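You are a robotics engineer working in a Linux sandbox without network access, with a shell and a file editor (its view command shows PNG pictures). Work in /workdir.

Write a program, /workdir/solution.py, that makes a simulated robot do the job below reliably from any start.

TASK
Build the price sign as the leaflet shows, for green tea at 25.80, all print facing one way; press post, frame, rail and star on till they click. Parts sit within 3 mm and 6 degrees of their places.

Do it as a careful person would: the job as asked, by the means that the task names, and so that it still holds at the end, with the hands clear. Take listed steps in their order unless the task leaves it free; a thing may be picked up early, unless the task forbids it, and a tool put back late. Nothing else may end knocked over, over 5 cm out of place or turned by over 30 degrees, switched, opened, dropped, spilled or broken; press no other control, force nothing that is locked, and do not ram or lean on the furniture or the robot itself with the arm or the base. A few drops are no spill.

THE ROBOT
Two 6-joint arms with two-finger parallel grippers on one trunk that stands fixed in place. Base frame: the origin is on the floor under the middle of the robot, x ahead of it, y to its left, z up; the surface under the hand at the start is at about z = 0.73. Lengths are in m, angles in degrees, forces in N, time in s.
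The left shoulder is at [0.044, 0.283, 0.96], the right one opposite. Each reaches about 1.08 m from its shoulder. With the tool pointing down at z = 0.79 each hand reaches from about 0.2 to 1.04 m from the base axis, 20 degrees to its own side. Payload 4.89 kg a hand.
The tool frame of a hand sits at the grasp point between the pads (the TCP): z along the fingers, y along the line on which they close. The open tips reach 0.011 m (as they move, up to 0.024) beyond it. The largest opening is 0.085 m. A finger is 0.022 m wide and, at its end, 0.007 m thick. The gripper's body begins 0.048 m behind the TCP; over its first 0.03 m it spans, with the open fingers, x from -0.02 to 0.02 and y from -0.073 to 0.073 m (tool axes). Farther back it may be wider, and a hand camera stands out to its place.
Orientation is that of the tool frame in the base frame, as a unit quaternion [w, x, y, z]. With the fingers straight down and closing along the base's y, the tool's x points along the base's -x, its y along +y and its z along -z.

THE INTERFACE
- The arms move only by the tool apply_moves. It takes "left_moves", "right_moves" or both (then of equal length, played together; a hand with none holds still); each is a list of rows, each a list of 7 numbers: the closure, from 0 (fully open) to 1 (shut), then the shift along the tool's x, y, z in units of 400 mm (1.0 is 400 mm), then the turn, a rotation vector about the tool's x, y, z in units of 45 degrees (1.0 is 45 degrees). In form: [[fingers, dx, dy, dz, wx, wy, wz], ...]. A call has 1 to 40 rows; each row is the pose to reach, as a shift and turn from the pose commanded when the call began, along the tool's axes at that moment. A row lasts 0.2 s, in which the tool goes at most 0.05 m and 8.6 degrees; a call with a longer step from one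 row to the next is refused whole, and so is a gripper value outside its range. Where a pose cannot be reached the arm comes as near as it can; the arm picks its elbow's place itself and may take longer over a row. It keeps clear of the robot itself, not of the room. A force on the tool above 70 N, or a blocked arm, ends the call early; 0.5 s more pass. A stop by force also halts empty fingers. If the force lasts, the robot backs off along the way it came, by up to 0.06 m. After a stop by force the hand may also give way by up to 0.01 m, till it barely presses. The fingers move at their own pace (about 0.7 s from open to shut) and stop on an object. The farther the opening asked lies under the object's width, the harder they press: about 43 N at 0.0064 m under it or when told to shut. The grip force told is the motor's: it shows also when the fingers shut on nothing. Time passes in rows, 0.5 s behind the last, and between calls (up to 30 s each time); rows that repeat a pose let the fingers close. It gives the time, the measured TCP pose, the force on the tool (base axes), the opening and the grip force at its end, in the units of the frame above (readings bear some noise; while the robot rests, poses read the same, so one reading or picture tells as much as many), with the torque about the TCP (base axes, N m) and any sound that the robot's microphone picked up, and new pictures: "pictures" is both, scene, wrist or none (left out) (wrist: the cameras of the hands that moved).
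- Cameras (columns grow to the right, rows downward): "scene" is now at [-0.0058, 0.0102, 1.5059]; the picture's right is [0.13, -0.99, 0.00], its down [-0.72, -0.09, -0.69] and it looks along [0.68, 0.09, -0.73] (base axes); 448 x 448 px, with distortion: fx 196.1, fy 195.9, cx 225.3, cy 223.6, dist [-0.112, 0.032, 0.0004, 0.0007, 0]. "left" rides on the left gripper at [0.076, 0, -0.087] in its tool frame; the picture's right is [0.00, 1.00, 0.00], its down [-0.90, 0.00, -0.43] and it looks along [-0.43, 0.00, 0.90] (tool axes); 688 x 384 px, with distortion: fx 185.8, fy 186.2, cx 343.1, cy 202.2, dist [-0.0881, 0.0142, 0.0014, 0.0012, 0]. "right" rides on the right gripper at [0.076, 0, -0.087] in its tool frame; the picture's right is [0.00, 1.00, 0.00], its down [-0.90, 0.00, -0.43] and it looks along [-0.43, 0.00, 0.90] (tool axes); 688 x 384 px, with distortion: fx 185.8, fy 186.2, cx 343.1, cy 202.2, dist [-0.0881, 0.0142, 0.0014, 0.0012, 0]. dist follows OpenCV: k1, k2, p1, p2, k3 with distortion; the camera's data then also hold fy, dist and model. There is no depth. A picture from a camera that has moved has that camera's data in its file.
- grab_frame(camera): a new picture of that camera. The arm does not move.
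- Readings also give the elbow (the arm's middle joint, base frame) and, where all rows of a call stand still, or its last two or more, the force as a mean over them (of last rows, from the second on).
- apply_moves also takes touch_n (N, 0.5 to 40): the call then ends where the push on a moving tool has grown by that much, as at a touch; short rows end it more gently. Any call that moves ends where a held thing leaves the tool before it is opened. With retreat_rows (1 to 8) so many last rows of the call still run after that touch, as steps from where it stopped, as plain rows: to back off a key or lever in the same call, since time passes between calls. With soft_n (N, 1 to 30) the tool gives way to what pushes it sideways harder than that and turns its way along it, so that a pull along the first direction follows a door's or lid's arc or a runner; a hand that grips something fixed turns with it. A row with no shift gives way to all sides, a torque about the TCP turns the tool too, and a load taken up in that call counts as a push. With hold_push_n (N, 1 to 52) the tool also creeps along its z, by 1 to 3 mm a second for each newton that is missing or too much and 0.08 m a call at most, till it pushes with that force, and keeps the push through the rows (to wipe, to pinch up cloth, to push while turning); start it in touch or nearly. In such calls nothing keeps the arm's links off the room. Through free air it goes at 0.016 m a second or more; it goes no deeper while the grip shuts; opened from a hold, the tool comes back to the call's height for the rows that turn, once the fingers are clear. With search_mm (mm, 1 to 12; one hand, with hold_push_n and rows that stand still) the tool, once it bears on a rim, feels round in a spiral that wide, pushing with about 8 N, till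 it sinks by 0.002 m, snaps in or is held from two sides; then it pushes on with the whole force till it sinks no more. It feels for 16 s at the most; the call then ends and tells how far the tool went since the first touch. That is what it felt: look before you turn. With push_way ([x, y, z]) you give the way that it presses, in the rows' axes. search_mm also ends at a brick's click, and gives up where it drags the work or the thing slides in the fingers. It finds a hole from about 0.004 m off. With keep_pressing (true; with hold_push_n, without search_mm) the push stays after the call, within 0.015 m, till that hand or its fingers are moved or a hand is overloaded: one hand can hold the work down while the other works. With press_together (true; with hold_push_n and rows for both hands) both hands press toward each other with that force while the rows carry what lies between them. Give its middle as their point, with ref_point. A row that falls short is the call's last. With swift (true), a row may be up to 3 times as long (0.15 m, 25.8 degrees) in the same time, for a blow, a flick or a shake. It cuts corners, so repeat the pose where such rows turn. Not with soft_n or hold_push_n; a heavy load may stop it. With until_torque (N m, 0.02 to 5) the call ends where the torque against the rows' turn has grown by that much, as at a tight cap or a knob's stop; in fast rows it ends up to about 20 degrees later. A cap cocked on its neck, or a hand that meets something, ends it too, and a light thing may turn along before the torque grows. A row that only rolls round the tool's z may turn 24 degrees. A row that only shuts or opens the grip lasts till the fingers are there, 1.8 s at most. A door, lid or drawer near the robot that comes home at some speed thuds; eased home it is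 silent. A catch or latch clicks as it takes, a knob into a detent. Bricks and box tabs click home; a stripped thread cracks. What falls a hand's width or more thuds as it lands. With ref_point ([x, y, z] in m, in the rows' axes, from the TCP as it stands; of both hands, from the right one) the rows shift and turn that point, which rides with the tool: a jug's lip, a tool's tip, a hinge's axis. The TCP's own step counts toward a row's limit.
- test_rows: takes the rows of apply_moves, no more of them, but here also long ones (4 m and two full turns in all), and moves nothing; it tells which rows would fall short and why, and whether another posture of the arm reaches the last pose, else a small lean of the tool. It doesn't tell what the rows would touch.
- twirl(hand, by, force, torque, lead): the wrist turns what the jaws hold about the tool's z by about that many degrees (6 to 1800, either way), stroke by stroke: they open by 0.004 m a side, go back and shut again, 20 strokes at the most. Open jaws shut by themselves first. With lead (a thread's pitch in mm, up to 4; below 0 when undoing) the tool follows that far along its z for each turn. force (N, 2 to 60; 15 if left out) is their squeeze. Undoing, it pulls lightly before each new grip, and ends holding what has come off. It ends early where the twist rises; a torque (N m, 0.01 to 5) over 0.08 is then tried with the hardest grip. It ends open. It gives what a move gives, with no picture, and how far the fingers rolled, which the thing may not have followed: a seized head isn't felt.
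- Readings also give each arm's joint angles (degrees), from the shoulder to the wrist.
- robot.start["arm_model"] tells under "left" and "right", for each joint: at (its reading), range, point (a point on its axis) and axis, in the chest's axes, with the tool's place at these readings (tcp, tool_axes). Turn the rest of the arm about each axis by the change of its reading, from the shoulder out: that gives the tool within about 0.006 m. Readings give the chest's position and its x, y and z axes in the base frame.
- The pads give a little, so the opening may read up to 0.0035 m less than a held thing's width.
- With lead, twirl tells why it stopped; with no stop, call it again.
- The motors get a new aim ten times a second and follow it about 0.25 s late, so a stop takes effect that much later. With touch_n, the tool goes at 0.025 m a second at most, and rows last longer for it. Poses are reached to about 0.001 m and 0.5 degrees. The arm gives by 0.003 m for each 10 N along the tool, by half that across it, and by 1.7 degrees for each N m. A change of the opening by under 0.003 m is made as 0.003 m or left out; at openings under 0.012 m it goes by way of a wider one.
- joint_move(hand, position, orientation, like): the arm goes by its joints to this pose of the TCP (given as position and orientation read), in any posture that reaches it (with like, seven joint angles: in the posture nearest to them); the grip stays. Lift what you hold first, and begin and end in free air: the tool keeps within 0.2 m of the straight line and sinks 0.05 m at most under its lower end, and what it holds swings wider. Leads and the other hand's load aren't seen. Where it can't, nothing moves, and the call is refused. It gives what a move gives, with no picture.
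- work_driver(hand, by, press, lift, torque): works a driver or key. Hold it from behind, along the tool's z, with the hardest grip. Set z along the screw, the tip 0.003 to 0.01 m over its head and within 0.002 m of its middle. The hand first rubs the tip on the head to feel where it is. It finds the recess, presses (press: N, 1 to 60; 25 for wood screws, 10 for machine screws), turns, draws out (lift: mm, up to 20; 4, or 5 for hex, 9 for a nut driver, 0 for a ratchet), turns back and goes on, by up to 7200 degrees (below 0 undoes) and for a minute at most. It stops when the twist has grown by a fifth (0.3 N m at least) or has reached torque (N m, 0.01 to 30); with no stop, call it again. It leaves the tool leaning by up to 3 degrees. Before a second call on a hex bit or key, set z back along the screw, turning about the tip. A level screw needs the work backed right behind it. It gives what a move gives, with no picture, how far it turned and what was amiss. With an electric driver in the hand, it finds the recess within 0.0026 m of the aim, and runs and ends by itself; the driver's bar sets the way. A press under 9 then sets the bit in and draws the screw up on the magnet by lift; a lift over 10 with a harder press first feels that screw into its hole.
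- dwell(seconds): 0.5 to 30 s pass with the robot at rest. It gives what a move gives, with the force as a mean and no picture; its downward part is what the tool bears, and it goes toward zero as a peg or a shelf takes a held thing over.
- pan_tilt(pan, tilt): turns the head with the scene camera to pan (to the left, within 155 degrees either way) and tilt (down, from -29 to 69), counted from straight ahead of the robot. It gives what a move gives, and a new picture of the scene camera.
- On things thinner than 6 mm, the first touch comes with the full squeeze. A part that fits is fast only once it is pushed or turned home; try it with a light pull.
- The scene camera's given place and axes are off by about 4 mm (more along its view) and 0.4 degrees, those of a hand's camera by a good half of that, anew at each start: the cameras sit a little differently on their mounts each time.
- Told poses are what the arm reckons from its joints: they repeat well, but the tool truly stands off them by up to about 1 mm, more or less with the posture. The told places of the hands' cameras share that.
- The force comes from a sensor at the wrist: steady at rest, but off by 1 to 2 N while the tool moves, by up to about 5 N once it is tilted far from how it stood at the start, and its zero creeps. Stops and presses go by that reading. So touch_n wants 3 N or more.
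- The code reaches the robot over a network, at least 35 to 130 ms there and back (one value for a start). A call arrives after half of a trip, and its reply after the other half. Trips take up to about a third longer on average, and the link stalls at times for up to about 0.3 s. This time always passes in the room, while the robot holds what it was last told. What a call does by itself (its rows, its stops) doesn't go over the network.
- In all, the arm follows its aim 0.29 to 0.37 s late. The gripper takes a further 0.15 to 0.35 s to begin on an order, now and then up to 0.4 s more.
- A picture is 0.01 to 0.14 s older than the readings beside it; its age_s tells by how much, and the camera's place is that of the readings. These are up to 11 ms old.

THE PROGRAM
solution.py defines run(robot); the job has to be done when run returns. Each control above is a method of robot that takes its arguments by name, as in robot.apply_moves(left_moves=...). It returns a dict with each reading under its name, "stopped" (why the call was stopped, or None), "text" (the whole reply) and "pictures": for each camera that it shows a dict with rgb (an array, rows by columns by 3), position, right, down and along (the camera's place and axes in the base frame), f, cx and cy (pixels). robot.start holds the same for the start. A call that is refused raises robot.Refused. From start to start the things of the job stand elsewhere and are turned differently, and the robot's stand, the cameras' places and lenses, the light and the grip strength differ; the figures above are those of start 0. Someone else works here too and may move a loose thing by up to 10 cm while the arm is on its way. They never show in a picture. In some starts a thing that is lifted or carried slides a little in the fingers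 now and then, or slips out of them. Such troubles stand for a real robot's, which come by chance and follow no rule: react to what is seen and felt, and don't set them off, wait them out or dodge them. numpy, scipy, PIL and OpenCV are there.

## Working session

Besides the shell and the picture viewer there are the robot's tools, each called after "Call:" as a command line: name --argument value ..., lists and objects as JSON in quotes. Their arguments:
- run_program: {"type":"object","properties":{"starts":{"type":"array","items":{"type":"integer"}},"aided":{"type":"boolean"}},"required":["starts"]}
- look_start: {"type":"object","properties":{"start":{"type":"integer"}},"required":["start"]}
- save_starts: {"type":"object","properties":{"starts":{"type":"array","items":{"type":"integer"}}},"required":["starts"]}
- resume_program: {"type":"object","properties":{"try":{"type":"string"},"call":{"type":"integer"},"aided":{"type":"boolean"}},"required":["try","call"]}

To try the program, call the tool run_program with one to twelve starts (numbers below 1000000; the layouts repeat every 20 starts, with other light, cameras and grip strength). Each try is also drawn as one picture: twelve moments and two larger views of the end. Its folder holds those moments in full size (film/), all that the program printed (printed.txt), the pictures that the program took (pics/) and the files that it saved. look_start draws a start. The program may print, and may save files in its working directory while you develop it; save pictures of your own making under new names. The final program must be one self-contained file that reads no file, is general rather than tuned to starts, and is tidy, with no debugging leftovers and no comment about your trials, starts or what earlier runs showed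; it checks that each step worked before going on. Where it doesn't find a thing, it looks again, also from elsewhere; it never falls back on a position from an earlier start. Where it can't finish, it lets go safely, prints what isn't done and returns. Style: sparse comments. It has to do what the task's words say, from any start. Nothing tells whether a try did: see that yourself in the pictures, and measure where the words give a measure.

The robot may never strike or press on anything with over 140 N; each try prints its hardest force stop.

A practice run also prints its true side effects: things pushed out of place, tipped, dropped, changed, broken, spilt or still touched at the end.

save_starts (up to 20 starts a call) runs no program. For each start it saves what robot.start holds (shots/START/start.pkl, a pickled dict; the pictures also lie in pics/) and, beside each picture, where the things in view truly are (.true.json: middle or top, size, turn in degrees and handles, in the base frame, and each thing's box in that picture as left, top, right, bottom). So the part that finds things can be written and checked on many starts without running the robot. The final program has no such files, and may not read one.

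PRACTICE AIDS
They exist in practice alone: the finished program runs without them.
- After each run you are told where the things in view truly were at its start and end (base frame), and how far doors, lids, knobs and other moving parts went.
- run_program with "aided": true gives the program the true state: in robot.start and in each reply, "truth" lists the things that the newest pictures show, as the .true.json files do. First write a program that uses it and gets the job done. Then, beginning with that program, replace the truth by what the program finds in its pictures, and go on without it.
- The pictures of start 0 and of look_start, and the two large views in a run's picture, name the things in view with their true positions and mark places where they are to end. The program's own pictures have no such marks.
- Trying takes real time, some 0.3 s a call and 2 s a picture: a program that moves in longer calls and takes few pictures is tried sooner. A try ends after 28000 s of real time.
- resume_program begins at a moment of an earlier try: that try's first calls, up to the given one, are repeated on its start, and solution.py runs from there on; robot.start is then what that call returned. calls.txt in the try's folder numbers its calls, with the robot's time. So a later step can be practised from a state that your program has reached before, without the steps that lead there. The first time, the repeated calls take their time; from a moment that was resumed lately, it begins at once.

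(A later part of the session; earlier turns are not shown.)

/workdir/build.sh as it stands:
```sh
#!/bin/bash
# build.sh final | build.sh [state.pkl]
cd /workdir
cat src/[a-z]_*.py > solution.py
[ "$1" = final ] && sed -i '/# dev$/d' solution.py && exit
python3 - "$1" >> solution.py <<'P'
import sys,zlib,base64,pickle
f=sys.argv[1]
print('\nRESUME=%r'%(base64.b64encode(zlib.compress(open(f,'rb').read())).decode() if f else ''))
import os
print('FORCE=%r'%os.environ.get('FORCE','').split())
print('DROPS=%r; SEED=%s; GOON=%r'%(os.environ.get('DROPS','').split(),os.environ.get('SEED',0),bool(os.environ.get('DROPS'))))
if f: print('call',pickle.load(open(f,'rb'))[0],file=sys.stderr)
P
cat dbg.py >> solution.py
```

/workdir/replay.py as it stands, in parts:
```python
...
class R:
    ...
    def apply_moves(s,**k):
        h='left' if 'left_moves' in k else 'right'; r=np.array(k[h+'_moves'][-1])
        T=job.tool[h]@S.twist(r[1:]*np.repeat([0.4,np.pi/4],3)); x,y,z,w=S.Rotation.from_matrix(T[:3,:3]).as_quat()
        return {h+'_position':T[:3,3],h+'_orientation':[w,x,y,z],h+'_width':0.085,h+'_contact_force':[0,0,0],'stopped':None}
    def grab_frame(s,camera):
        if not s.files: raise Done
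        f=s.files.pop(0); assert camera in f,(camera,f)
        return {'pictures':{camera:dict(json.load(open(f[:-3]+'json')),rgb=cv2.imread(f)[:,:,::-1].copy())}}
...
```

```bash
cd /workdir && sed -n '300,520p' runs/029_start100/calls.txt | awk '{printf "%s:%s:%s ", $1,$2,substr($4,1,5)}'; echo; ls runs/029_start100/pics/*.png | sed 's/.*\///' | tr '\n' ' ' | cut -c1400-; sed -n '80,200p' dev.py
```

```text
300:503.3:grab_ 301:503.4:grab_ 302:505.6:apply 303:506.5:apply 304:506.6:grab_ 305:506.6:grab_ 306:508.8:apply 307:509.7:apply 308:510.6:apply 309:512.5:apply 310:514.0:apply 311:515.5:apply 312:517.0:apply 313:518.4:apply 314:519.9:apply 315:522.1:apply 316:523.6:apply 317:523.6:grab_ 318:525.2:apply 319:526.1:apply 320:528.4:apply 321:529.8:apply 322:531.3:apply 323:532.8:apply 324:534.3:apply 325:535.4:apply 326:537.2:apply 327:542.8:apply 328:549.0:apply 329:549.1:grab_ 330:552.7:apply 331:557.8:apply 332:557.8:grab_ 333:561.1:apply 334:561.2:grab_ 335:565.2:apply 336:565.3:grab_ 337:571.2:apply 338:574.7:apply 339:574.7:grab_ 340:584.1:apply 341:585.2:apply 342:585.2:grab_ 343:591.6:apply 344:596.8:apply 345:597.9:apply 346:597.9:grab_ 347:601.2:apply 348:601.3:grab_ 349:605.5:apply 350:605.6:grab_ 351:607.3:apply 352:607.4:grab_ 353:610.3:apply 354:610.4:grab_ 355:613.2:apply 356:618.6:apply 357:618.6:grab_ 358:620.6:apply 359:620.7:grab_ 360:623.7:apply 361:623.8:grab_ 362:627.2:apply 363:641.4:apply 364:641.4:grab_ 365:644.2:apply 366:647.0:apply 367:647.0:grab_ 368:648.7:apply 369:651.3:apply 370:654.6:apply 371:654.6:grab_ 372:655.5:apply 373:658.0:apply 374:659.7:apply 375:661.2:apply 376:662.1:apply 377:665.1:apply 378:665.2:grab_ 379:665.3:grab_ 380:667.4:apply 381:668.3:apply 382:668.4:grab_ 383:668.4:grab_ 384:670.6:apply 385:671.6:apply 386:672.5:apply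 387:674.6:apply 388:676.1:apply 389:677.5:apply 390:679.0:apply 391:680.5:apply 392:682.0:apply 393:684.2:apply 394:685.7:apply 395:685.7:grab_ 396:687.5:apply 397:692.5:apply 398:698.5:apply 399:698.6:grab_ 400:707.9:apply 401:709.0:apply 402:709.1:grab_ 403:715.5:apply 404:720.6:apply 405:721.7:apply 406:721.7:grab_ 407:725.0:apply 408:725.1:grab_ 409:732.5:apply 410:732.5:grab_ 411:735.1:apply 412:735.1:grab_ 413:745.0:apply 414:746.9:apply 415:746.9:grab_ 416:747.9:apply 417:750.4:apply 418:751.9:apply 419:753.4:apply 420:760.8:apply 421:762.5:apply 422:765.7:apply 423:765.7:grab_ 424:765.8:grab_ 425:767.3:apply 426:767.4:grab_ 427:768.3:apply 428:770.8:apply 429:772.2:apply 430:773.5:apply 431:775.0:apply 432:778.3:apply 433:783.9:apply 434:785.7:apply 435:788.3:apply 436:788.5:grab_ 437:788.5:grab_ 438:790.6:apply 439:791.5:apply 440:791.5:grab_ 441:791.6:grab_ 442:793.7:apply 443:794.6:apply 444:794.6:grab_ 445:794.7:grab_ 446:796.8:apply 447:797.7:apply 448:797.7:grab_ 449:797.8:grab_ 450:799.9:apply 451:800.8:apply 452:801.7:apply 453:803.4:apply 454:804.5:apply 455:805.4:apply 456:806.3:apply 457:806.3:grab_ 458:806.4:grab_ 459:808.5:apply 460:809.4:apply 461:809.4:grab_ 462:809.5:grab_ 463:811.6:apply 464:812.5:apply 465:813.4:apply 466:815.1:apply 467:832.4:apply 468:833.9:apply 469:835.4:apply 470:836.9:apply 471:838.4:apply 472:839.9:apply 473:842.1:apply 474:843.6:apply 475:843.7:grab_ 476:845.3:apply 477:847.0:apply 478:849.5:apply 479:851.0:apply 480:852.5:apply 481:854.0:apply 482:855.4:apply 483:856.5:apply 484:860.9:apply 485:861.0:grab_ 486:862.9:apply 487:866.6:apply 488:866.6:grab_ 489:867.6:apply 490:869.9:apply 491:871.4:apply 492:872.9:apply 493:876.2:apply 494:882.8:apply 495:884.7:apply 496:888.0:apply 497:888.0:grab_ 498:888.1:grab_ 499:889.4:apply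 500:890.5:apply 501:890.6:grab_ 502:890.6:grab_ 503:893.2:apply 504:894.0:apply 505:894.1:grab_ 506:894.2:grab_ 507:895.9:apply 508:896.8:apply 509:896.8:grab_ 510:896.9:grab_ 511:897.9:apply 512:898.8:apply 513:899.7:apply 514:902.5:apply 515:904.0:apply 516:905.5:apply 517:907.0:apply 518:908.5:apply 519:909.9:apply 520:912.2:apply 
ht.png 401_right.png 403_right.png 407_left.png 410_right.png 414_left.png 421_left.png 422_right.png 425_left.png 426_right.png 439_right.png 443_left.png 446_left.png 451_right.png 453_right.png 455_right.png 457_right.png 460_right.png 469_right.png 470_left.png 472_left.png 482_left.png 483_right.png 486_left.png 487_right.png 491_left.png 492_right.png 495_left.png 496_right.png 504_left.png 505_right.png 508_left.png 509_right.png 523_right.png 533_right.png 536_right.png 546_right.png 547_left.png 550_right.png 551_left.png 554_right.png 555_left.png 558_right.png 559_left.png 571_left.png 575_left.png 578_left.png 581_right.png 583_right.png 585_right.png 587_right.png 590_right.png 597_left.png 598_right.png 603_left.png 604_right.png 609_right.png 610_left.png 612_left.png 622_left.png 623_right.png 626_left.png 627_right.png 630_left.png 631_right.png 634_left.png 635_right.png 644_left.png 645_right.png 648_left.png 649_right.png 652_left.png 653_right.png 665_right.png 669_left.png 673_left.png 676_right.png 679_right.png 682_left.png 684_left.png 687_left.png 696_left.png 697_right.png 699_right.png 709_right.png 710_left.png 713_right.png 714_left.png 722_right.png 723_left.png 726_right.png 727_left.png 730_right.png 731_left.png 744_left.png 748_left.png 750_left.png 753_right.png 755_right.png 758_left.png 760_left.png 763_left.png 771_left.png 774_right.png 776_right.png 779_left.png 781_left.png 792_left.png 794_left.png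 797_right.png 799_right.png 802_left.png 804_left.png 807_left.png 815_left.png 817_left.png 819_left.png 822_right.png 825_left.png 827_left.png 829_left.png 836_right.png 837_left.png 843_left.png 844_right.png 846_right.png 856_right.png 857_left.png 859_left.png 870_left.png 871_right.png 874_left.png 875_right.png 878_left.png 879_right.png 891_right.png 
def ldsurvey(f):
    vs,ext=pickle.load(open(f,'rb')); return [mkview(d) for d in vs],ext
NAMES={'foot':'sign foot','post':'sign post','frame':'sign frame','rail':'top rail','card':'green tea card','star':'orange star','full rack':'tile rack','tile rack':'tile rack','star rack':'post rack','card rack':'card rack','frame rest':'frame rest',
 '2':'figure two tile','5':'figure five tile','8':'figure eight tile','0':'figure zero tile','3':'figure three tile','6':'figure six tile','9':'figure nine tile','.':'point tile','yuan':'white currency tile'}
def centre(name,T):
    b=THINGS[name].solid; lo,hi=(b.c-b.h).min(0),(b.c+b.h).max(0); return apply(T,(lo+hi)/2)
def _stream(f):
    with open(f,'rb') as h:
        while True:
            try: yield pickle.load(h)
            except EOFError: return
class _Views(dict):
    def __getitem__(s,n):
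        d=dict.__getitem__(s,n)
        if isinstance(d,dict):
            raw=cv2.imdecode(d['raw'],1); d=mkview(dict(d,raw=raw,rgb=cv2.GaussianBlur((raw*d['gains']).astype(np.float32),(0,0),0.6))); s[n]=d
        return d
def ldrun(d): return _Views({v['n']:v for v in _stream(f'/workdir/runs/{d}/views.pkl')})
def ldfits(d): return list(_stream(f'/workdir/runs/{d}/fits.pkl'))
def ldjob(d,tag,start=None):
    class R: pass
    R.start=pickle.load(open(f'/workdir/shots/{int(d.split("start")[1])%20}/start.pkl','rb'))
    j=Job(R); _,_,st=pickle.load(open(f'/workdir/runs/{d}/state_{tag}.pkl','rb')); room=st.pop('room'); vars(j).update(st); vars(j.room).update(room); return j
def six(T): return np.round(untwist(T)*np.r_[[1e3]*3,[57.3]*3],2)
def showfit(run,ns,sc=3,name='a',pad=25,which=-1):
    V=ldrun(run); F=ldfits(run); ims=[]
    for n in ns:
        fs=[f for f in F if any(i[0]==n for i in f)]
        v=V[n]
        ims.append(draw(v,[(THINGS[nm].shape,v.T@C) for k,nm,_,C in fs[which] if k==n],sc,'auto',pad=pad) if fs else draw(v,[],1))
    sheet(ims,name)
```

```bash
cd /workdir && cat > picmap.py <<'E'
# picmap.py run c0 c1 [crop] : montage of the pictures a try took between two calls
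import sys,glob,os,cv2,numpy as np
run,c0,c1=sys.argv[1],int(sys.argv[2]),int(sys.argv[3])
calls=[int(l.split()[0]) for l in open(f'runs/{run}/calls.txt') if 'grab_frame' in l]
fs=sorted((f for f in glob.glob(f'runs/{run}/pics/*.png') if '/000_' not in f),key=lambda f:int(os.path.basename(f).split('_')[0]))
ims=[]
for c,f in zip(calls,fs):
    if c0<=c<=c1:
        im=cv2.imread(f)[0:384,94:594]; im=(255*(im/255.)**0.7).astype(np.uint8)
        cv2.putText(im,'%d %s'%(c,os.path.basename(f)),(4,18),0,0.6,(0,255,255),2); ims.append(im); print(c,f)
while len(ims)%3: ims.append(np.zeros_like(ims[0]))
cv2.imwrite('v/a.png',np.vstack([np.hstack(ims[i:i+3]) for i in range(0,len(ims),3)]))
E
sed -n '280,300p' runs/029_start100/calls.txt | awk '{printf "%s:%s:%s ", $1,$2,substr($4,1,5)}'; python3 picmap.py 029_start100 286 330
```

```text
280:465.2:grab_ 281:467.5:apply 282:468.5:apply 283:469.4:apply 284:474.9:apply 285:476.8:apply 286:478.3:apply 287:478.4:grab_ 288:480.4:apply 289:483.5:apply 290:483.6:grab_ 291:485.2:apply 292:489.0:apply 293:489.1:grab_ 294:490.0:apply 295:492.5:apply 296:494.6:apply 297:496.1:apply 298:502.3:apply 299:503.3:apply 300:503.3:grab_ 287 runs/029_start100/pics/324_right.png
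290 runs/029_start100/pics/327_left.png
293 runs/029_start100/pics/331_left.png
300 runs/029_start100/pics/338_left.png
301 runs/029_start100/pics/339_right.png
304 runs/029_start100/pics/342_left.png
305 runs/029_start100/pics/343_right.png
317 runs/029_start100/pics/356_right.png
329 runs/029_start100/pics/369_left.png
```

View /workdir/v/a.png

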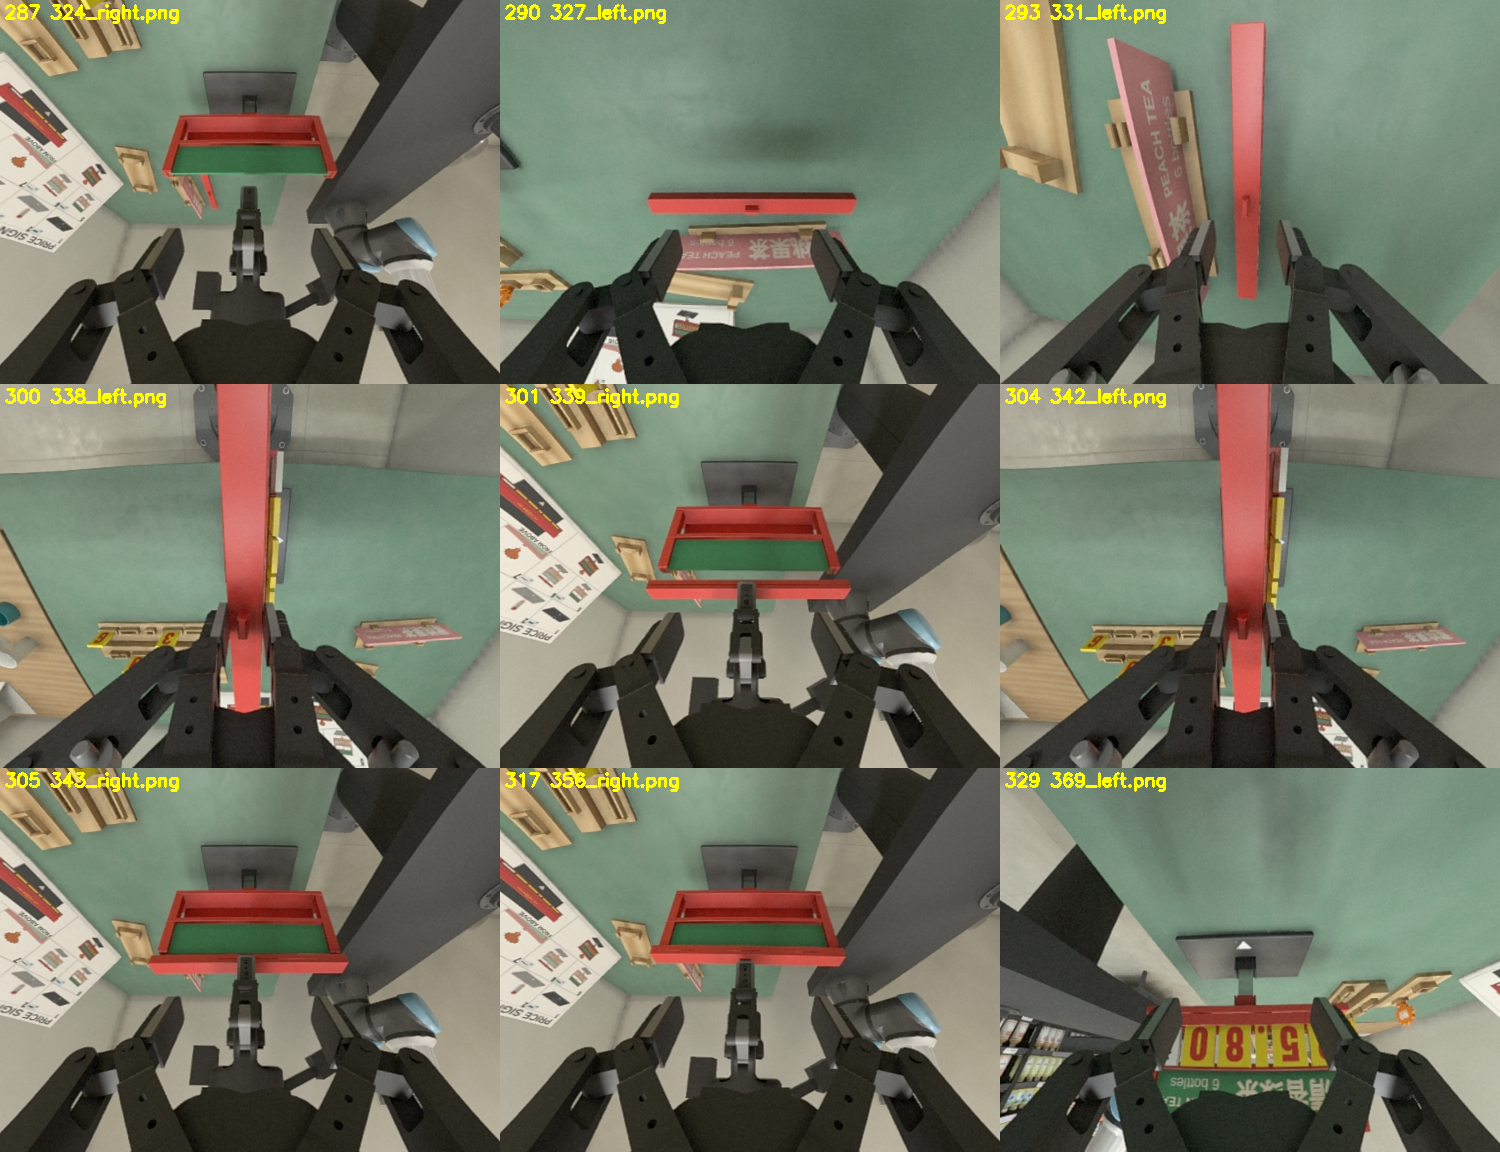

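```bash
cd /workdir && python3 - <<'E'
import cv2,numpy as np,glob,os
def z(f,box=(225,140,465,230),s=6):
    im=cv2.imread(f)[box[1]:box[3],box[0]:box[2]]; im=(255*(im/255.)**0.7).astype(np.uint8)
    im=cv2.resize(im,None,fx=s,fy=s,interpolation=cv2.INTER_CUBIC); cv2.putText(im,f[5:],(4,18),0,0.6,(0,255,255),2); return im
cv2.imwrite('v/b.png',np.vstack([z('runs/029_start100/pics/343_right.png'),z('runs/029_start100/pics/356_right.png')]))
E
python3 picmap.py 029_start100 331 396
```

```text
332 runs/029_start100/pics/372_right.png
334 runs/029_start100/pics/374_right.png
336 runs/029_start100/pics/376_right.png
339 runs/029_start100/pics/380_left.png
342 runs/029_start100/pics/383_left.png
346 runs/029_start100/pics/387_right.png
348 runs/029_start100/pics/389_right.png
350 runs/029_start100/pics/392_left.png
352 runs/029_start100/pics/394_left.png
354 runs/029_start100/pics/396_left.png
357 runs/029_start100/pics/399_right.png
359 runs/029_start100/pics/401_right.png
361 runs/029_start100/pics/403_right.png
364 runs/029_start100/pics/407_left.png
367 runs/029_start100/pics/410_right.png
371 runs/029_start100/pics/414_left.png
378 runs/029_start100/pics/421_left.png
379 runs/029_start100/pics/422_right.png
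382 runs/029_start100/pics/425_left.png
383 runs/029_start100/pics/426_right.png
395 runs/029_start100/pics/439_right.png
```

View /workdir/v/b.png

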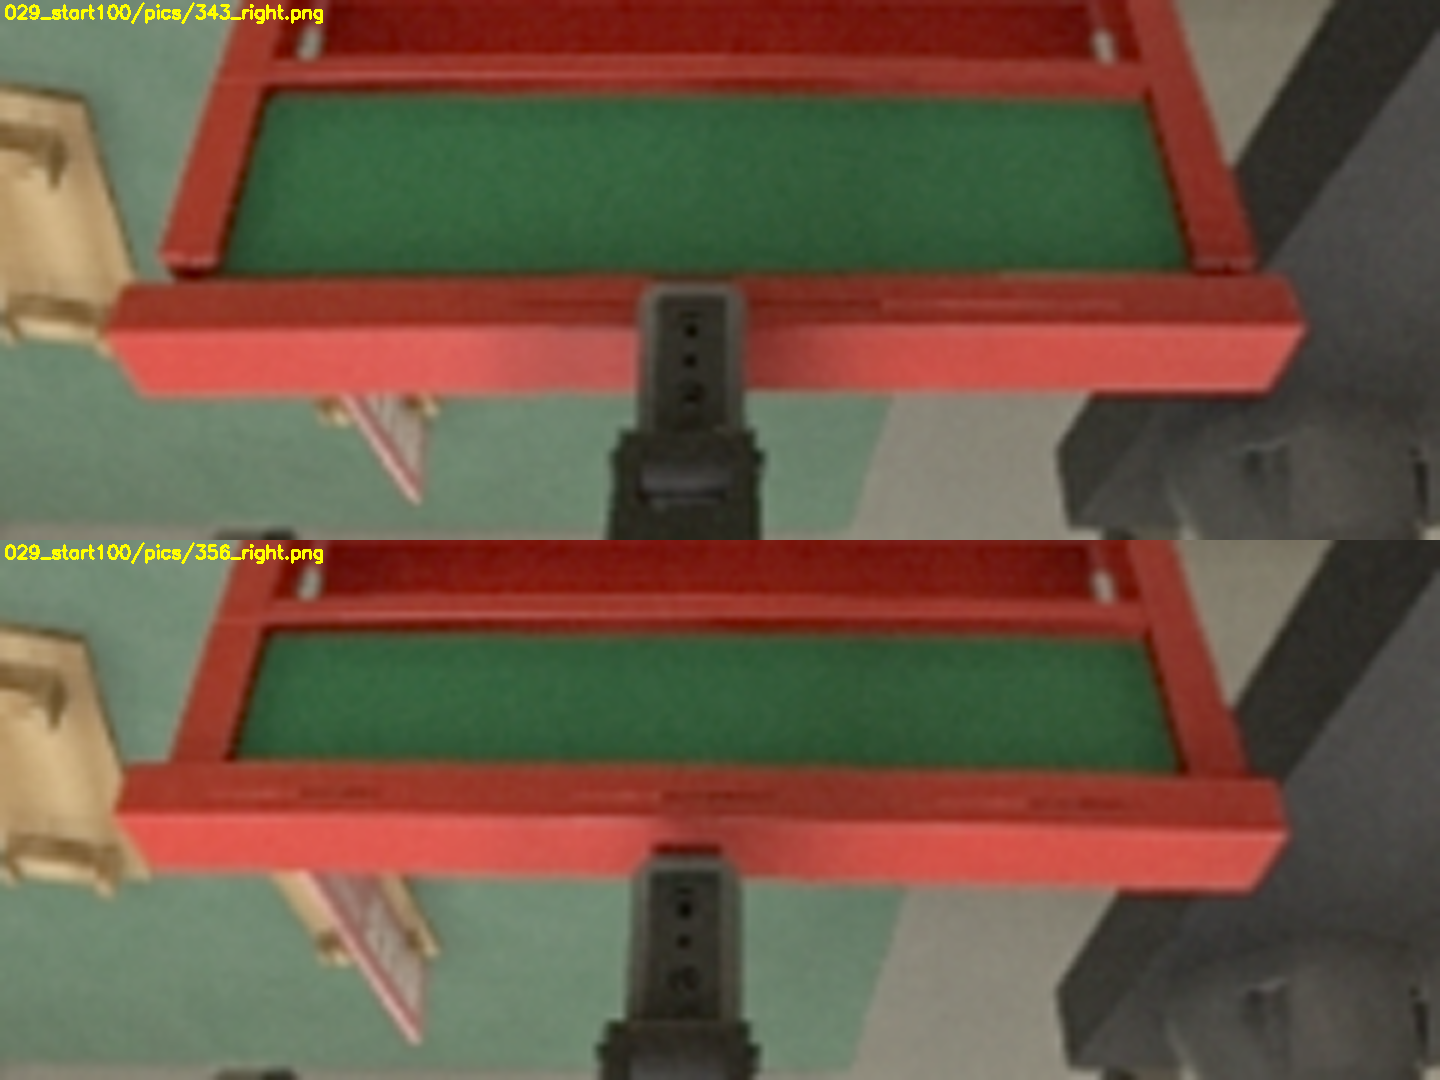

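```bash
cd /workdir; ./build.sh; python3 -m py_compile solution.py
```

```text
(no output)
```

Call:
run_program --starts '[100]' --aided true

```text
start 100: the program ran to its end; ended at 629 s after 364 calls; force stops 0; side effects: none; picture: runs/031_start100/film.png
truly, at the start (base frame, m): sign foot middle [0.565, 0.104, 0.746], turned -90.0 degrees; figure eight tile middle [0.636, -0.098, 0.768], turned -89.0 degrees; point tile middle [0.638, -0.206, 0.768], turned -89.0 degrees; figure two tile middle [0.639, -0.26, 0.768], turned -89.0 degrees; figure zero tile middle [0.692, -0.118, 0.79], turned -89.0 degrees; white currency tile middle [0.694, -0.176, 0.79], turned -89.0 degrees; figure five tile middle [0.696, -0.292, 0.79], turned -89.0 degrees; green tea card middle [0.678, 0.402, 0.766], turned -88.0 degrees; sign post middle [0.771, -0.007, 0.745], turned 96.0 degrees; sign frame middle [0.789, 0.28, 0.813], turned -105.0 degrees; top rail middle [0.571, 0.392, 0.743], turned -90.0 degrees; orange star middle [0.805, -0.17, 0.772], turned -84.0 degrees; peach tea card middle [0.629, 0.4, 0.766], turned -88.0 degrees; frame rest middle [0.789, 0.28, 0.747], turned -105.0 degrees; card rack middle [0.654, 0.401, 0.742], turned -88.0 degrees; figure three tile middle [0.637, -0.152, 0.768], turned -89.0 degrees
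truly, at the end (base frame, m): sign foot middle [0.426, 0.038, 0.746], turned 180.0 degrees; figure eight tile middle [0.415, 0.054, 0.856], turned -180.0 degrees; point tile middle [0.445, 0.054, 0.856], turned -180.0 degrees; figure two tile middle [0.52, 0.055, 0.856], turned -180.0 degrees; figure zero tile middle [0.371, 0.054, 0.856], turned -180.0 degrees; white currency tile middle [0.33, 0.053, 0.856], turned -180.0 degrees; figure five tile middle [0.477, 0.054, 0.856], turned -180.0 degrees; green tea card middle [0.426, 0.024, 0.918], turned -180.0 degrees; sign post middle [0.426, 0.038, 0.779], turned 0.0 degrees; sign frame middle [0.426, 0.038, 0.874], turned -180.0 degrees; top rail middle [0.426, 0.024, 0.953], turned -180.0 degrees; orange star middle [0.426, 0.024, 0.987], turned -180.0 degrees; peach tea card middle [0.629, 0.4, 0.766], turned -88.0 degrees; figure six tile middle [0.64, -0.314, 0.768], turned -89.0 degrees; card rack middle [0.654, 0.401, 0.742], turned -88.0 degrees; cup holder middle [0.595, -0.595, 0.745], turned -90.0 degrees
```

```bash
cd /workdir && sed -n '/===== rail/,/===== star/p' runs/031_start100/log.txt | cut -c1-260; grep -h "touch rail\|pushed rail" runs/02[1-8]*/log.txt | cut -c1-120 | sed 's/^\[[0-9]*\] //' | awk '{print}' | sort | awk 'NR%2==1' | head -70
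```

```text
[304] ===== rail robot t 531.6 real 584
[307]   fit rail@88:0.93 [ 4.   5.3 -0.2 -0.3 -1.5  0.2]
[307]   fit rail@88:0.93 [ 0.1  0.2 -0.   0.  -0.  -0.1]
[307] refit rail 0.93 [571.2 392.1 743.5] yaw -90.0 lean 0.0 truth [0.571, 0.392, 0.743] -90.0
[310]   fit rail@89:0.88 [-0.1 -0.3 -0.7  0.3 -1.  -0.2]
[310]   fit rail@88:0.93 rail@89:0.85 [-0.1  0.3  0.1 -0.2 -1.2 -0.2]
[310]   fit rail@88:0.91 rail@89:0.83 [-0.  -0.2 -0.  -0.1 -0.   0. ]
[310] refit rail 0.87 [571.1 392.2 743.5] yaw -90.2 lean 0.1 truth [0.571, 0.392, 0.743] -90.0
[313] took rail left cost 0.67 open 43 width 24.2 [ 0.2 -0.5  0.4]
[318]   fit rail@90:0.72 frame@90:nan rail@91:0.90 frame@91:0.81 [ 0.3 -1.2  0.2  0.2  0.1  0.6] [ 0.9 -0.2  0.6 -0.1 -0.3  0. ] [0.1 0.5 0.6 0.  0.  0. ]
[318]   fit rail@90:0.73 frame@90:nan rail@91:0.90 frame@91:0.81 [ 0.3 -1.2  0.2  0.2  0.1  0.5] [ 0.9 -0.2  0.6 -0.1 -0.3  0. ] [ 0.1  0.5  0.7 -0.   0.   0. ]
[318]   fit rail@90:0.75 frame@90:nan rail@91:0.90 frame@91:0.81 [ 0.2 -1.2  0.3  0.2  0.1  0.5] [ 0.9 -0.2  0.6 -0.1 -0.3  0. ] [ 0.1  0.5  0.7 -0.   0.   0. ]
[318]   fit rail@90:0.73 frame@90:nan rail@91:0.89 frame@91:0.81 [ 0.2 -1.1  0.1  0.2  0.   0.4] [ 1.  -0.2  0.8 -0.1 -0.3  0. ] [0.1 0.3 0.8 0.  0.  0. ]
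[318]   fit rail@90:0.74 frame@90:0.31 rail@91:0.24 frame@91:0.85 [ 0.2 -1.3  0.2  0.2 -0.   0.4] [ 1.2 -0.2  1.6 -0.1  0.2  0. ] [ 0.1  0.5  0.1 -0.   0.   0. ]
[318]   fit rail@90:0.72 frame@90:nan rail@91:0.89 frame@91:0.81 [ 0.2 -1.1  0.3  0.2  0.   0.4] [ 0.9 -0.2  0.6 -0.1 -0.3  0. ] [ 0.1  0.5  0.7 -0.   0.   0. ]
[318]   fit rail@90:0.74 frame@90:nan rail@91:0.89 frame@91:0.81 [ 0.3 -1.2  0.3  0.2  0.1  0.6] [ 0.9 -0.2  0.6 -0.1 -0.3  0. ] [ 0.1  0.5  0.6 -0.   0.   0. ]
[318]   fit rail@90:0.72 frame@90:nan rail@91:0.89 frame@91:0.81 [ 0.3 -1.1  0.2  0.2  0.   0.5] [ 0.9 -0.2  0.6 -0.1 -0.3  0. ] [ 0.1  0.4  0.7 -0.   0.   0. ]
[318]   fit rail@90:0.76 frame@90:nan rail@91:0.80 frame@91:0.80 [ 0.2 -1.1  0.2  0.2  0.   0.4] [ 0.9 -0.2  0.6 -0.1 -0.2  0. ] [ 0.1  0.4  0.7 -0.   0.   0. ]
[318]   fit rail@90:0.75 frame@90:nan rail@91:0.88 frame@91:0.81 [ 0.2 -1.1  0.1  0.2  0.   0.4] [ 0.9 -0.2  0.6 -0.1 -0.3  0. ] [ 0.1  0.4  0.7 -0.   0.   0. ]
[318]   fit rail@90:0.54 frame@90:nan rail@91:0.01 frame@91:0.87 [ 0.6 -1.7 -0.1  0.2  0.   0.7] [ 1.9 -0.1 -0.7 -0.   5.5  0.1] [ 0.1  0.  -0.   0.   0.  -0. ]
[318]   fit rail@90:0.77 frame@90:nan rail@91:0.90 frame@91:0.80 [ 0.1 -1.1  0.2  0.2  0.1  0.4] [ 0.9 -0.1  0.6 -0.1 -0.3  0. ] [ 0.1  0.5  0.7 -0.   0.   0. ]
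[322]   fit rail@92:0.61 frame@92:nan rail@93:0.85 frame@93:0.86 [ 0.5 -1.8  0.4  0.1  0.2  0.9] [ 0.4  0.3  0.9 -0.1 -0.3 -0. ] [ 0.1  0.1  0.7  0.   0.  -0. ]
[322]   fit rail@92:0.62 frame@92:nan rail@93:0.86 frame@93:0.85 [ 0.5 -1.8  0.4  0.1  0.2  0.8] [ 0.4  0.3  0.8 -0.1 -0.2 -0. ] [ 0.1  0.1  0.7  0.   0.  -0. ]
[322]   fit rail@92:0.62 frame@92:nan rail@93:0.85 frame@93:0.85 [ 0.5 -1.8  0.4  0.1  0.2  0.9] [ 0.4  0.3  0.9 -0.1 -0.2 -0. ] [ 0.1  0.1  0.7  0.   0.  -0. ]
[322]   fit rail@92:0.64 frame@92:0.47 rail@93:0.84 frame@93:0.86 [ 0.5 -1.8  0.3  0.1  0.2  0.9] [ 0.3  0.3  1.  -0.1 -0.2 -0.1] [ 0.1  0.1  0.8  0.   0.  -0. ]
[322]   fit rail@92:0.48 frame@92:0.38 rail@93:0.03 frame@93:0.90 [ 0.4 -2.3  0.4  0.2  0.2  0.8] [ 1.5 -0.4  7.7 -0.   2.6  0.2] [ 0.1 -0.  -0.3  0.   0.  -0. ]
[322]   fit rail@92:0.63 frame@92:0.63 rail@93:0.85 frame@93:0.87 [ 0.4 -1.9  0.4  0.1  0.2  0.8] [ 0.4  0.3  0.8 -0.1 -0.2 -0. ] [0.1 0.2 0.6 0.  0.  0. ]
[322]   fit rail@92:0.61 frame@92:0.63 rail@93:0.84 frame@93:0.86 [ 0.5 -1.7  0.3  0.1  0.2  0.9] [ 0.4  0.3  0.8 -0.1 -0.2 -0. ] [ 0.1  0.2  0.8  0.   0.  -0. ]
[322]   fit rail@92:0.63 frame@92:nan rail@93:0.84 frame@93:0.86 [ 0.4 -1.9  0.4  0.1  0.2  0.8] [ 0.4  0.3  0.8 -0.1 -0.3 -0. ] [0.1 0.1 0.7 0.  0.  0. ]
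[322]   fit rail@92:0.67 frame@92:0.51 rail@93:0.72 frame@93:0.84 [-0.  -1.7  0.4  0.2 -0.1 -0.1] [ 0.4  0.3  1.  -0.1 -0.  -0. ] [ 0.   0.2  0.5  0.  -0.   0. ]
[322]   fit rail@92:0.62 frame@92:0.61 rail@93:0.84 frame@93:0.86 [ 0.5 -1.9  0.4  0.1  0.2  0.8] [ 0.3  0.3  0.9 -0.1 -0.3 -0. ] [ 0.1  0.1  0.6  0.   0.  -0. ]
[322]   fit rail@92:0.46 frame@92:0.53 rail@93:0.13 frame@93:0.80 [ 0.3 -1.9  0.3  0.2  0.   0.4] [ 2.2  0.2 -2.8 -0.   7.8 -0. ] [ 0.   0.1 -0.2  0.   0.  -0. ]
[322]   fit rail@92:0.64 frame@92:0.62 rail@93:0.84 frame@93:0.86 [ 0.5 -1.9  0.4  0.1  0.2  0.8] [ 0.3  0.3  0.8 -0.1 -0.2 -0. ] [0.1 0.2 0.6 0.  0.  0. ]
[322]   fit rail@92:0.22 frame@92:0.02 rail@93:0.00 frame@93:0.78 [ 0.4 -1.6  0.   0.2 -0.   0.3] [-0.1  0.2 -2.  -0.  11.1 -0.1] [ 0.   0.1  0.2  0.   0.  -0. ]
[322]   fit rail@92:0.20 frame@92:0.10 rail@93:0.05 frame@93:0.77 [ 0.5 -2.5  0.3  0.2  0.1  0.6] [  2.9  -0.2   0.9   0.  -14.   -0.1] [ 0.  -0.1 -0.4  0.   0.   0. ]
[326] touch rail off goal [0.14 0.98 1.3 ] force [-1.2  2.2  0.7] width 23.0 True
[329]    reply {'hold_push_n': 32, 'push_way': [0.007949475334627917, 0.010039337403731356, 0.999918005411643]} None [] {'heard': 'snap'}
[329] pushed rail off goal [-0.06  1.08 -2.1 ] force [-6.   7.1 31. ] width 23.0 False
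[332]   fit rail@94:0.90 [-0.3  0.1 -0.5  0.3  0.1 -0.1]
[332] shows rail True [426.4  21.9 952.6] yaw -179.1 lean 0.1 truth [0.426, 0.024, 0.953] -180.0
[332] ===== star robot t 574.7 real 629
pushed rail off goal [ 0.03  0.78 -1.29] force [-2.9  2.9 20.7] width 23.1 False
pushed rail off goal [ 0.12  0.02 -0.42] force [-3.3  4.2 17.8] width 23.2 False
pushed rail off goal [ 0.17  1.05 -0.77] force [-2.8  5.9 12.9] width 23.2 False
pushed rail off goal [ 0.2   0.34 -1.04] force [-7.   7.1 30.4] width 23.0 False
pushed rail off goal [ 0.26  0.43 -0.22] force [-2.4  4.6 12. ] width 23.1 False
pushed rail off goal [ 0.37  0.14 -1.61] force [-5.3  5.4 32.2] width 23.2 False
pushed rail off goal [ 0.43 -0.02  0.24] force [-6.7  3.9 31.9] width 23.1 False
pushed rail off goal [ 0.48 -0.21  0.38] force [ 1.3 -1.8 13. ] width 23.2 False
pushed rail off goal [ 0.56 -0.21 -0.13] force [ 0.2  0.  12.2] width 23.0 False
pushed rail off goal [ 0.6  -0.06 -0.84] force [-1.3 -2.2 31.2] width 23.2 False
pushed rail off goal [-0.02  1.01 -1.4 ] force [-5.4  7.2 29.7] width 23.1 False
pushed rail off goal [-0.04  0.47 -1.08] force [-3.4  4.4 14.2] width 23.1 False
pushed rail off goal [-0.07  0.4  -1.52] force [-2.6  4.  19.8] width 23.2 False
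pushed rail off goal [-0.08  1.03 -1.22] force [-5.2  4.4 31. ] width 23.1 False
pushed rail off goal [-0.16  0.84 -0.84] force [-3.1  3.2 12. ] width 23.2 False
pushed rail off goal [-0.26 -0.28 -0.06] force [-4.5  3.5 30.7] width 23.1 False
pushed rail off goal [-0.32  0.46 -1.69] force [-5.1  6.1 19.5] width 23.2 False
pushed rail off goal [-0.39  0.28 -0.04] force [-1.6 -0.2 22.3] width 23.1 False
pushed rail off goal [-0.54  0.36 -1.4 ] force [-2.9  4.6 20.9] width 23.2 False
pushed rail off goal [-0.72  0.64 -0.93] force [-3.8  6.1 21.2] width 23.1 False
pushed rail off goal [0.02 0.07 0.82] force [-1.4 -3.3 12.7] width 23.2 False
touch rail off goal [ 0.06 -0.51  1.97] force [0.4 1.2 3.2] width 23.0 True
touch rail off goal [ 0.12 -0.83  1.26] force [-0.9  0.8  3. ] width 23.1 True
touch rail off goal [ 0.18 -0.45  3.28] force [ 1.4 -1.5  1.9] width 23.2 True
touch rail off goal [ 0.25 -0.08  3.12] force [-1.   0.5  0.5] width 23.0 True
touch rail off goal [ 0.32 -0.43  3.15] force [ 0.  -0.8 -0.9] width 23.1 True
touch rail off goal [-0.02  0.21  3.1 ] force [ 0.   1.5 -0.6] width 23.1 True
touch rail off goal [-0.03  0.39  3.01] force [-0.8 -2.2 -1.3] width 23.2 True
touch rail off goal [-0.08  0.22  0.68] force [-0.3  0.8  1.2] width 23.2 True
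touch rail off goal [-0.09  0.38  1.26] force [ 0.7 -0.6  1.1] width 23.1 True
touch rail off goal [-0.14 -0.49  2.03] force [ 0.2 -0.7  2.9] width 23.2 True
touch rail off goal [-0.22  1.14  0.37] force [-1.3  0.8  0.8] width 23.1 True
touch rail off goal [-0.31  0.63  1.27] force [ 0.9  0.6 -0.5] width 23.1 True
touch rail off goal [-0.45  0.56  0.55] force [-0.8  1.2  0.1] width 23.2 True
touch rail off goal [-0.48  1.08  2.11] force [-1.2  2.3  0.6] width 23.0 True
touch rail off goal [-0.57  0.4  -0.12] force [0.  0.3 1.7] width 23.2 True
touch rail off goal [0.06 0.27 1.92] force [-0.5  1.1 -1. ] width 23.1 True
touch rail off goal [0.07 0.44 0.59] force [0.1 1.1 0.2] width 23.2 True
touch rail off goal [0.15 0.03 2.54] force [-0.1 -0.2 -1.3] width 23.1 True
touch rail off goal [0.18 0.94 1.86] force [ 0.1  0.5 -0.3] width 23.0 True
touch rail off goal [0.22 0.17 2.32] force [ 0.2 -1.3  1.4] width 23.2 True
touch rail off goal [0.33 0.18 1.64] force [-0.8  0.3 -0.1] width 23.1 True
touch rail off goal [0.48 0.16 2.91] force [-0.9  2.3  0.3] width 23.2 True
```

```bash
cd /workdir && cat > probe.py <<'E'
import numpy as np
def show(robot,tag,r):
    print(tag,{k:r.get(k) for k in ('left_position','left_orientation','left_contact_force','left_moment','left_width','heard','stopped')})
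    for t in robot.grab_frame(camera='right').get('truth') or []:
        if t['name'] in ('top rail','sign frame','green tea card','sign foot'): print('   ',{k:v for k,v in t.items() if k!='box'})
def run(robot):
    show(robot,'start',robot.start)
    for f in (15,22,32,42,50):
        r=robot.apply_moves(left_moves=[[1,0,0,0,0,0,0]]*4,hold_push_n=f,push_way=[0,0,1]); show(robot,f,r)
    r=robot.apply_moves(left_moves=[[0.6,0,0,0,0,0,0]]); show(robot,'open',r)
    r=robot.apply_moves(left_moves=[[0.6,0,0,-0.1,0,0,0]]*2); show(robot,'up',r)
E
cp probe.py solution.py
```

```text
(no output)
```

Call:
resume_program --try "029_start100" --call 309 --aided true

```text
start 100: the program ran to its end; ended at 524 s after 15 calls; force stops 0; side effects: none; picture: runs/032_start100/film.png
truly, at the start (base frame, m): sign foot middle [0.565, 0.104, 0.746], turned -90.0 degrees; figure eight tile middle [0.636, -0.098, 0.768], turned -89.0 degrees; point tile middle [0.638, -0.206, 0.768], turned -89.0 degrees; figure two tile middle [0.639, -0.26, 0.768], turned -89.0 degrees; figure zero tile middle [0.692, -0.118, 0.79], turned -89.0 degrees; white currency tile middle [0.694, -0.176, 0.79], turned -89.0 degrees; figure five tile middle [0.696, -0.292, 0.79], turned -89.0 degrees; green tea card middle [0.678, 0.402, 0.766], turned -88.0 degrees; sign post middle [0.771, -0.007, 0.745], turned 96.0 degrees; sign frame middle [0.789, 0.28, 0.813], turned -105.0 degrees; top rail middle [0.571, 0.392, 0.743], turned -90.0 degrees; orange star middle [0.805, -0.17, 0.772], turned -84.0 degrees; peach tea card middle [0.629, 0.4, 0.766], turned -88.0 degrees; frame rest middle [0.789, 0.28, 0.747], turned -105.0 degrees; card rack middle [0.654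, 0.401, 0.742], turned -88.0 degrees; figure three tile middle [0.637, -0.152, 0.768], turned -89.0 degrees
truly, at the end (base frame, m): sign foot middle [0.425, 0.037, 0.746], turned -180.0 degrees; figure eight tile middle [0.414, 0.054, 0.856], turned -180.0 degrees; point tile middle [0.445, 0.053, 0.856], turned -180.0 degrees; figure two tile middle [0.519, 0.054, 0.856], turned -180.0 degrees; figure zero tile middle [0.371, 0.053, 0.856], turned -180.0 degrees; white currency tile middle [0.329, 0.053, 0.856], turned -180.0 degrees; figure five tile middle [0.477, 0.053, 0.856], turned -180.0 degrees; green tea card middle [0.425, 0.023, 0.918], turned -180.0 degrees; sign post middle [0.425, 0.037, 0.779], turned 0.0 degrees; sign frame middle [0.425, 0.037, 0.874], turned -180.0 degrees; top rail middle [0.426, -0.179, 0.745], turned -180.0 degrees; orange star middle [0.805, -0.171, 0.772], turned -84.0 degrees; figure three tile middle [0.635, -0.153, 0.768], turned -89.0 degrees; figure nine tile middle [0.693, -0.234, 0.79], turned -89.0 degrees; tile rack middle [0.664, -0.206, 0.752], turned -89.0 degrees; figure six tile middle [0.639, -0.315, 0.768], turned -89.0 degrees
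 0.023, 0.027], 'yaw': -179.0, 'tilt': 3, 'foot_top_z': [0.938, 0.975]}
50 {'left_position': [0.4293, 0.0199, 0.9634], 'left_orientation': [0.002, -0.011, 1.0, -0.002], 'left_contact_force': [-0.9, 0.9, 30.0], 'left_moment': [0.15, 0.06, 0.22], 'left_width': 0.023, 'heard': None, 'stopped': None}
    {'name': 'sign foot', 'centre': [0.425, 0.037, 0.746], 'size': [0.18, 0.12, 0.033], 'yaw': -180.0, 'tilt': 0, 'foot_top_z': [0.73, 0.763]}
    {'name': 'green tea card', 'centre': [0.425, 0.022, 0.918], 'size': [0.24, 0.004, 0.056], 'yaw': -180.0, 'tilt': 0, 'foot_top_z': [0.89, 0.946]}
    {'name': 'sign frame', 'centre': [0.425, 0.037, 0.874], 'size': [0.256, 0.046, 0.147], 'yaw': -180.0, 'tilt': 0, 'foot_top_z': [0.8, 0.947]}
    {'name': 'top rail', 'centre': [0.428, 0.02, 0.957], 'size': [0.263, 0.023, 0.027], 'yaw': -179.0, 'tilt': 2, 'foot_top_z': [0.939, 0.975]}
open {'left_position': [0.4293, 0.0199, 0.9634], 'left_orientation': [0.002, -0.011, 1.0, -0.002], 'left_contact_force': [0.0, -0.8, 0.3], 'left_moment': [0.07, 0.0, 0.0], 'left_width': 0.0339, 'heard': None, 'stopped': None}
    {'name': 'sign foot', 'centre': [0.425, 0.037, 0.746], 'size': [0.18, 0.12, 0.033], 'yaw': -180.0, 'tilt': 0, 'foot_top_z': [0.73, 0.763]}
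    {'name': 'green tea card', 'centre': [0.425, 0.023, 0.918], 'size': [0.24, 0.004, 0.056], 'yaw': -180.0, 'tilt': 0, 'foot_top_z': [0.89, 0.946]}
    {'name': 'sign frame', 'centre': [0.425, 0.038, 0.874], 'size': [0.256, 0.046, 0.147], 'yaw': -180.0, 'tilt': 0, 'foot_top_z': [0.8, 0.947]}
    {'name': 'top rail', 'centre': [0.426, 0.013, 0.951], 'size': [0.263, 0.023, 0.027], 'yaw': -179.0, 'tilt': 42, 'foot_top_z': [0.933, 0.969]}
up {'left_position': [0.4284, 0.0207, 0.9905], 'left_orientation': [-0.003, -0.012, 1.0, 0.003], 'left_contact_force': [0.0, -0.5, -0.4], 'left_moment': [0.06, 0.0, -0.01], 'left_width': 0.0339, 'heard': 'thud', 'stopped': None}
    {'name': 'sign foot', 'centre': [0.425, 0.037, 0.746], 'size': [0.18, 0.12, 0.033], 'yaw': -180.0, 'tilt': 0, 'foot_top_z': [0.73, 0.763]}
    {'name': 'green tea card', 'centre': [0.425, 0.023, 0.918], 'size': [0.24, 0.004, 0.056], 'yaw': -180.0, 'tilt': 0, 'foot_top_z': [0.89, 0.946]}
    {'name': 'sign frame', 'centre': [0.425, 0.037, 0.874], 'size': [0.256, 0.046, 0.147], 'yaw': -180.0, 'tilt': 0, 'foot_top_z': [0.8, 0.947]}
    {'name': 'top rail', 'centre': [0.426, -0.174, 0.744], 'size': [0.263, 0.023, 0.027], 'yaw': -179.0, 'tilt': 96, 'foot_top_z': [0.729, 0.76]}
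```

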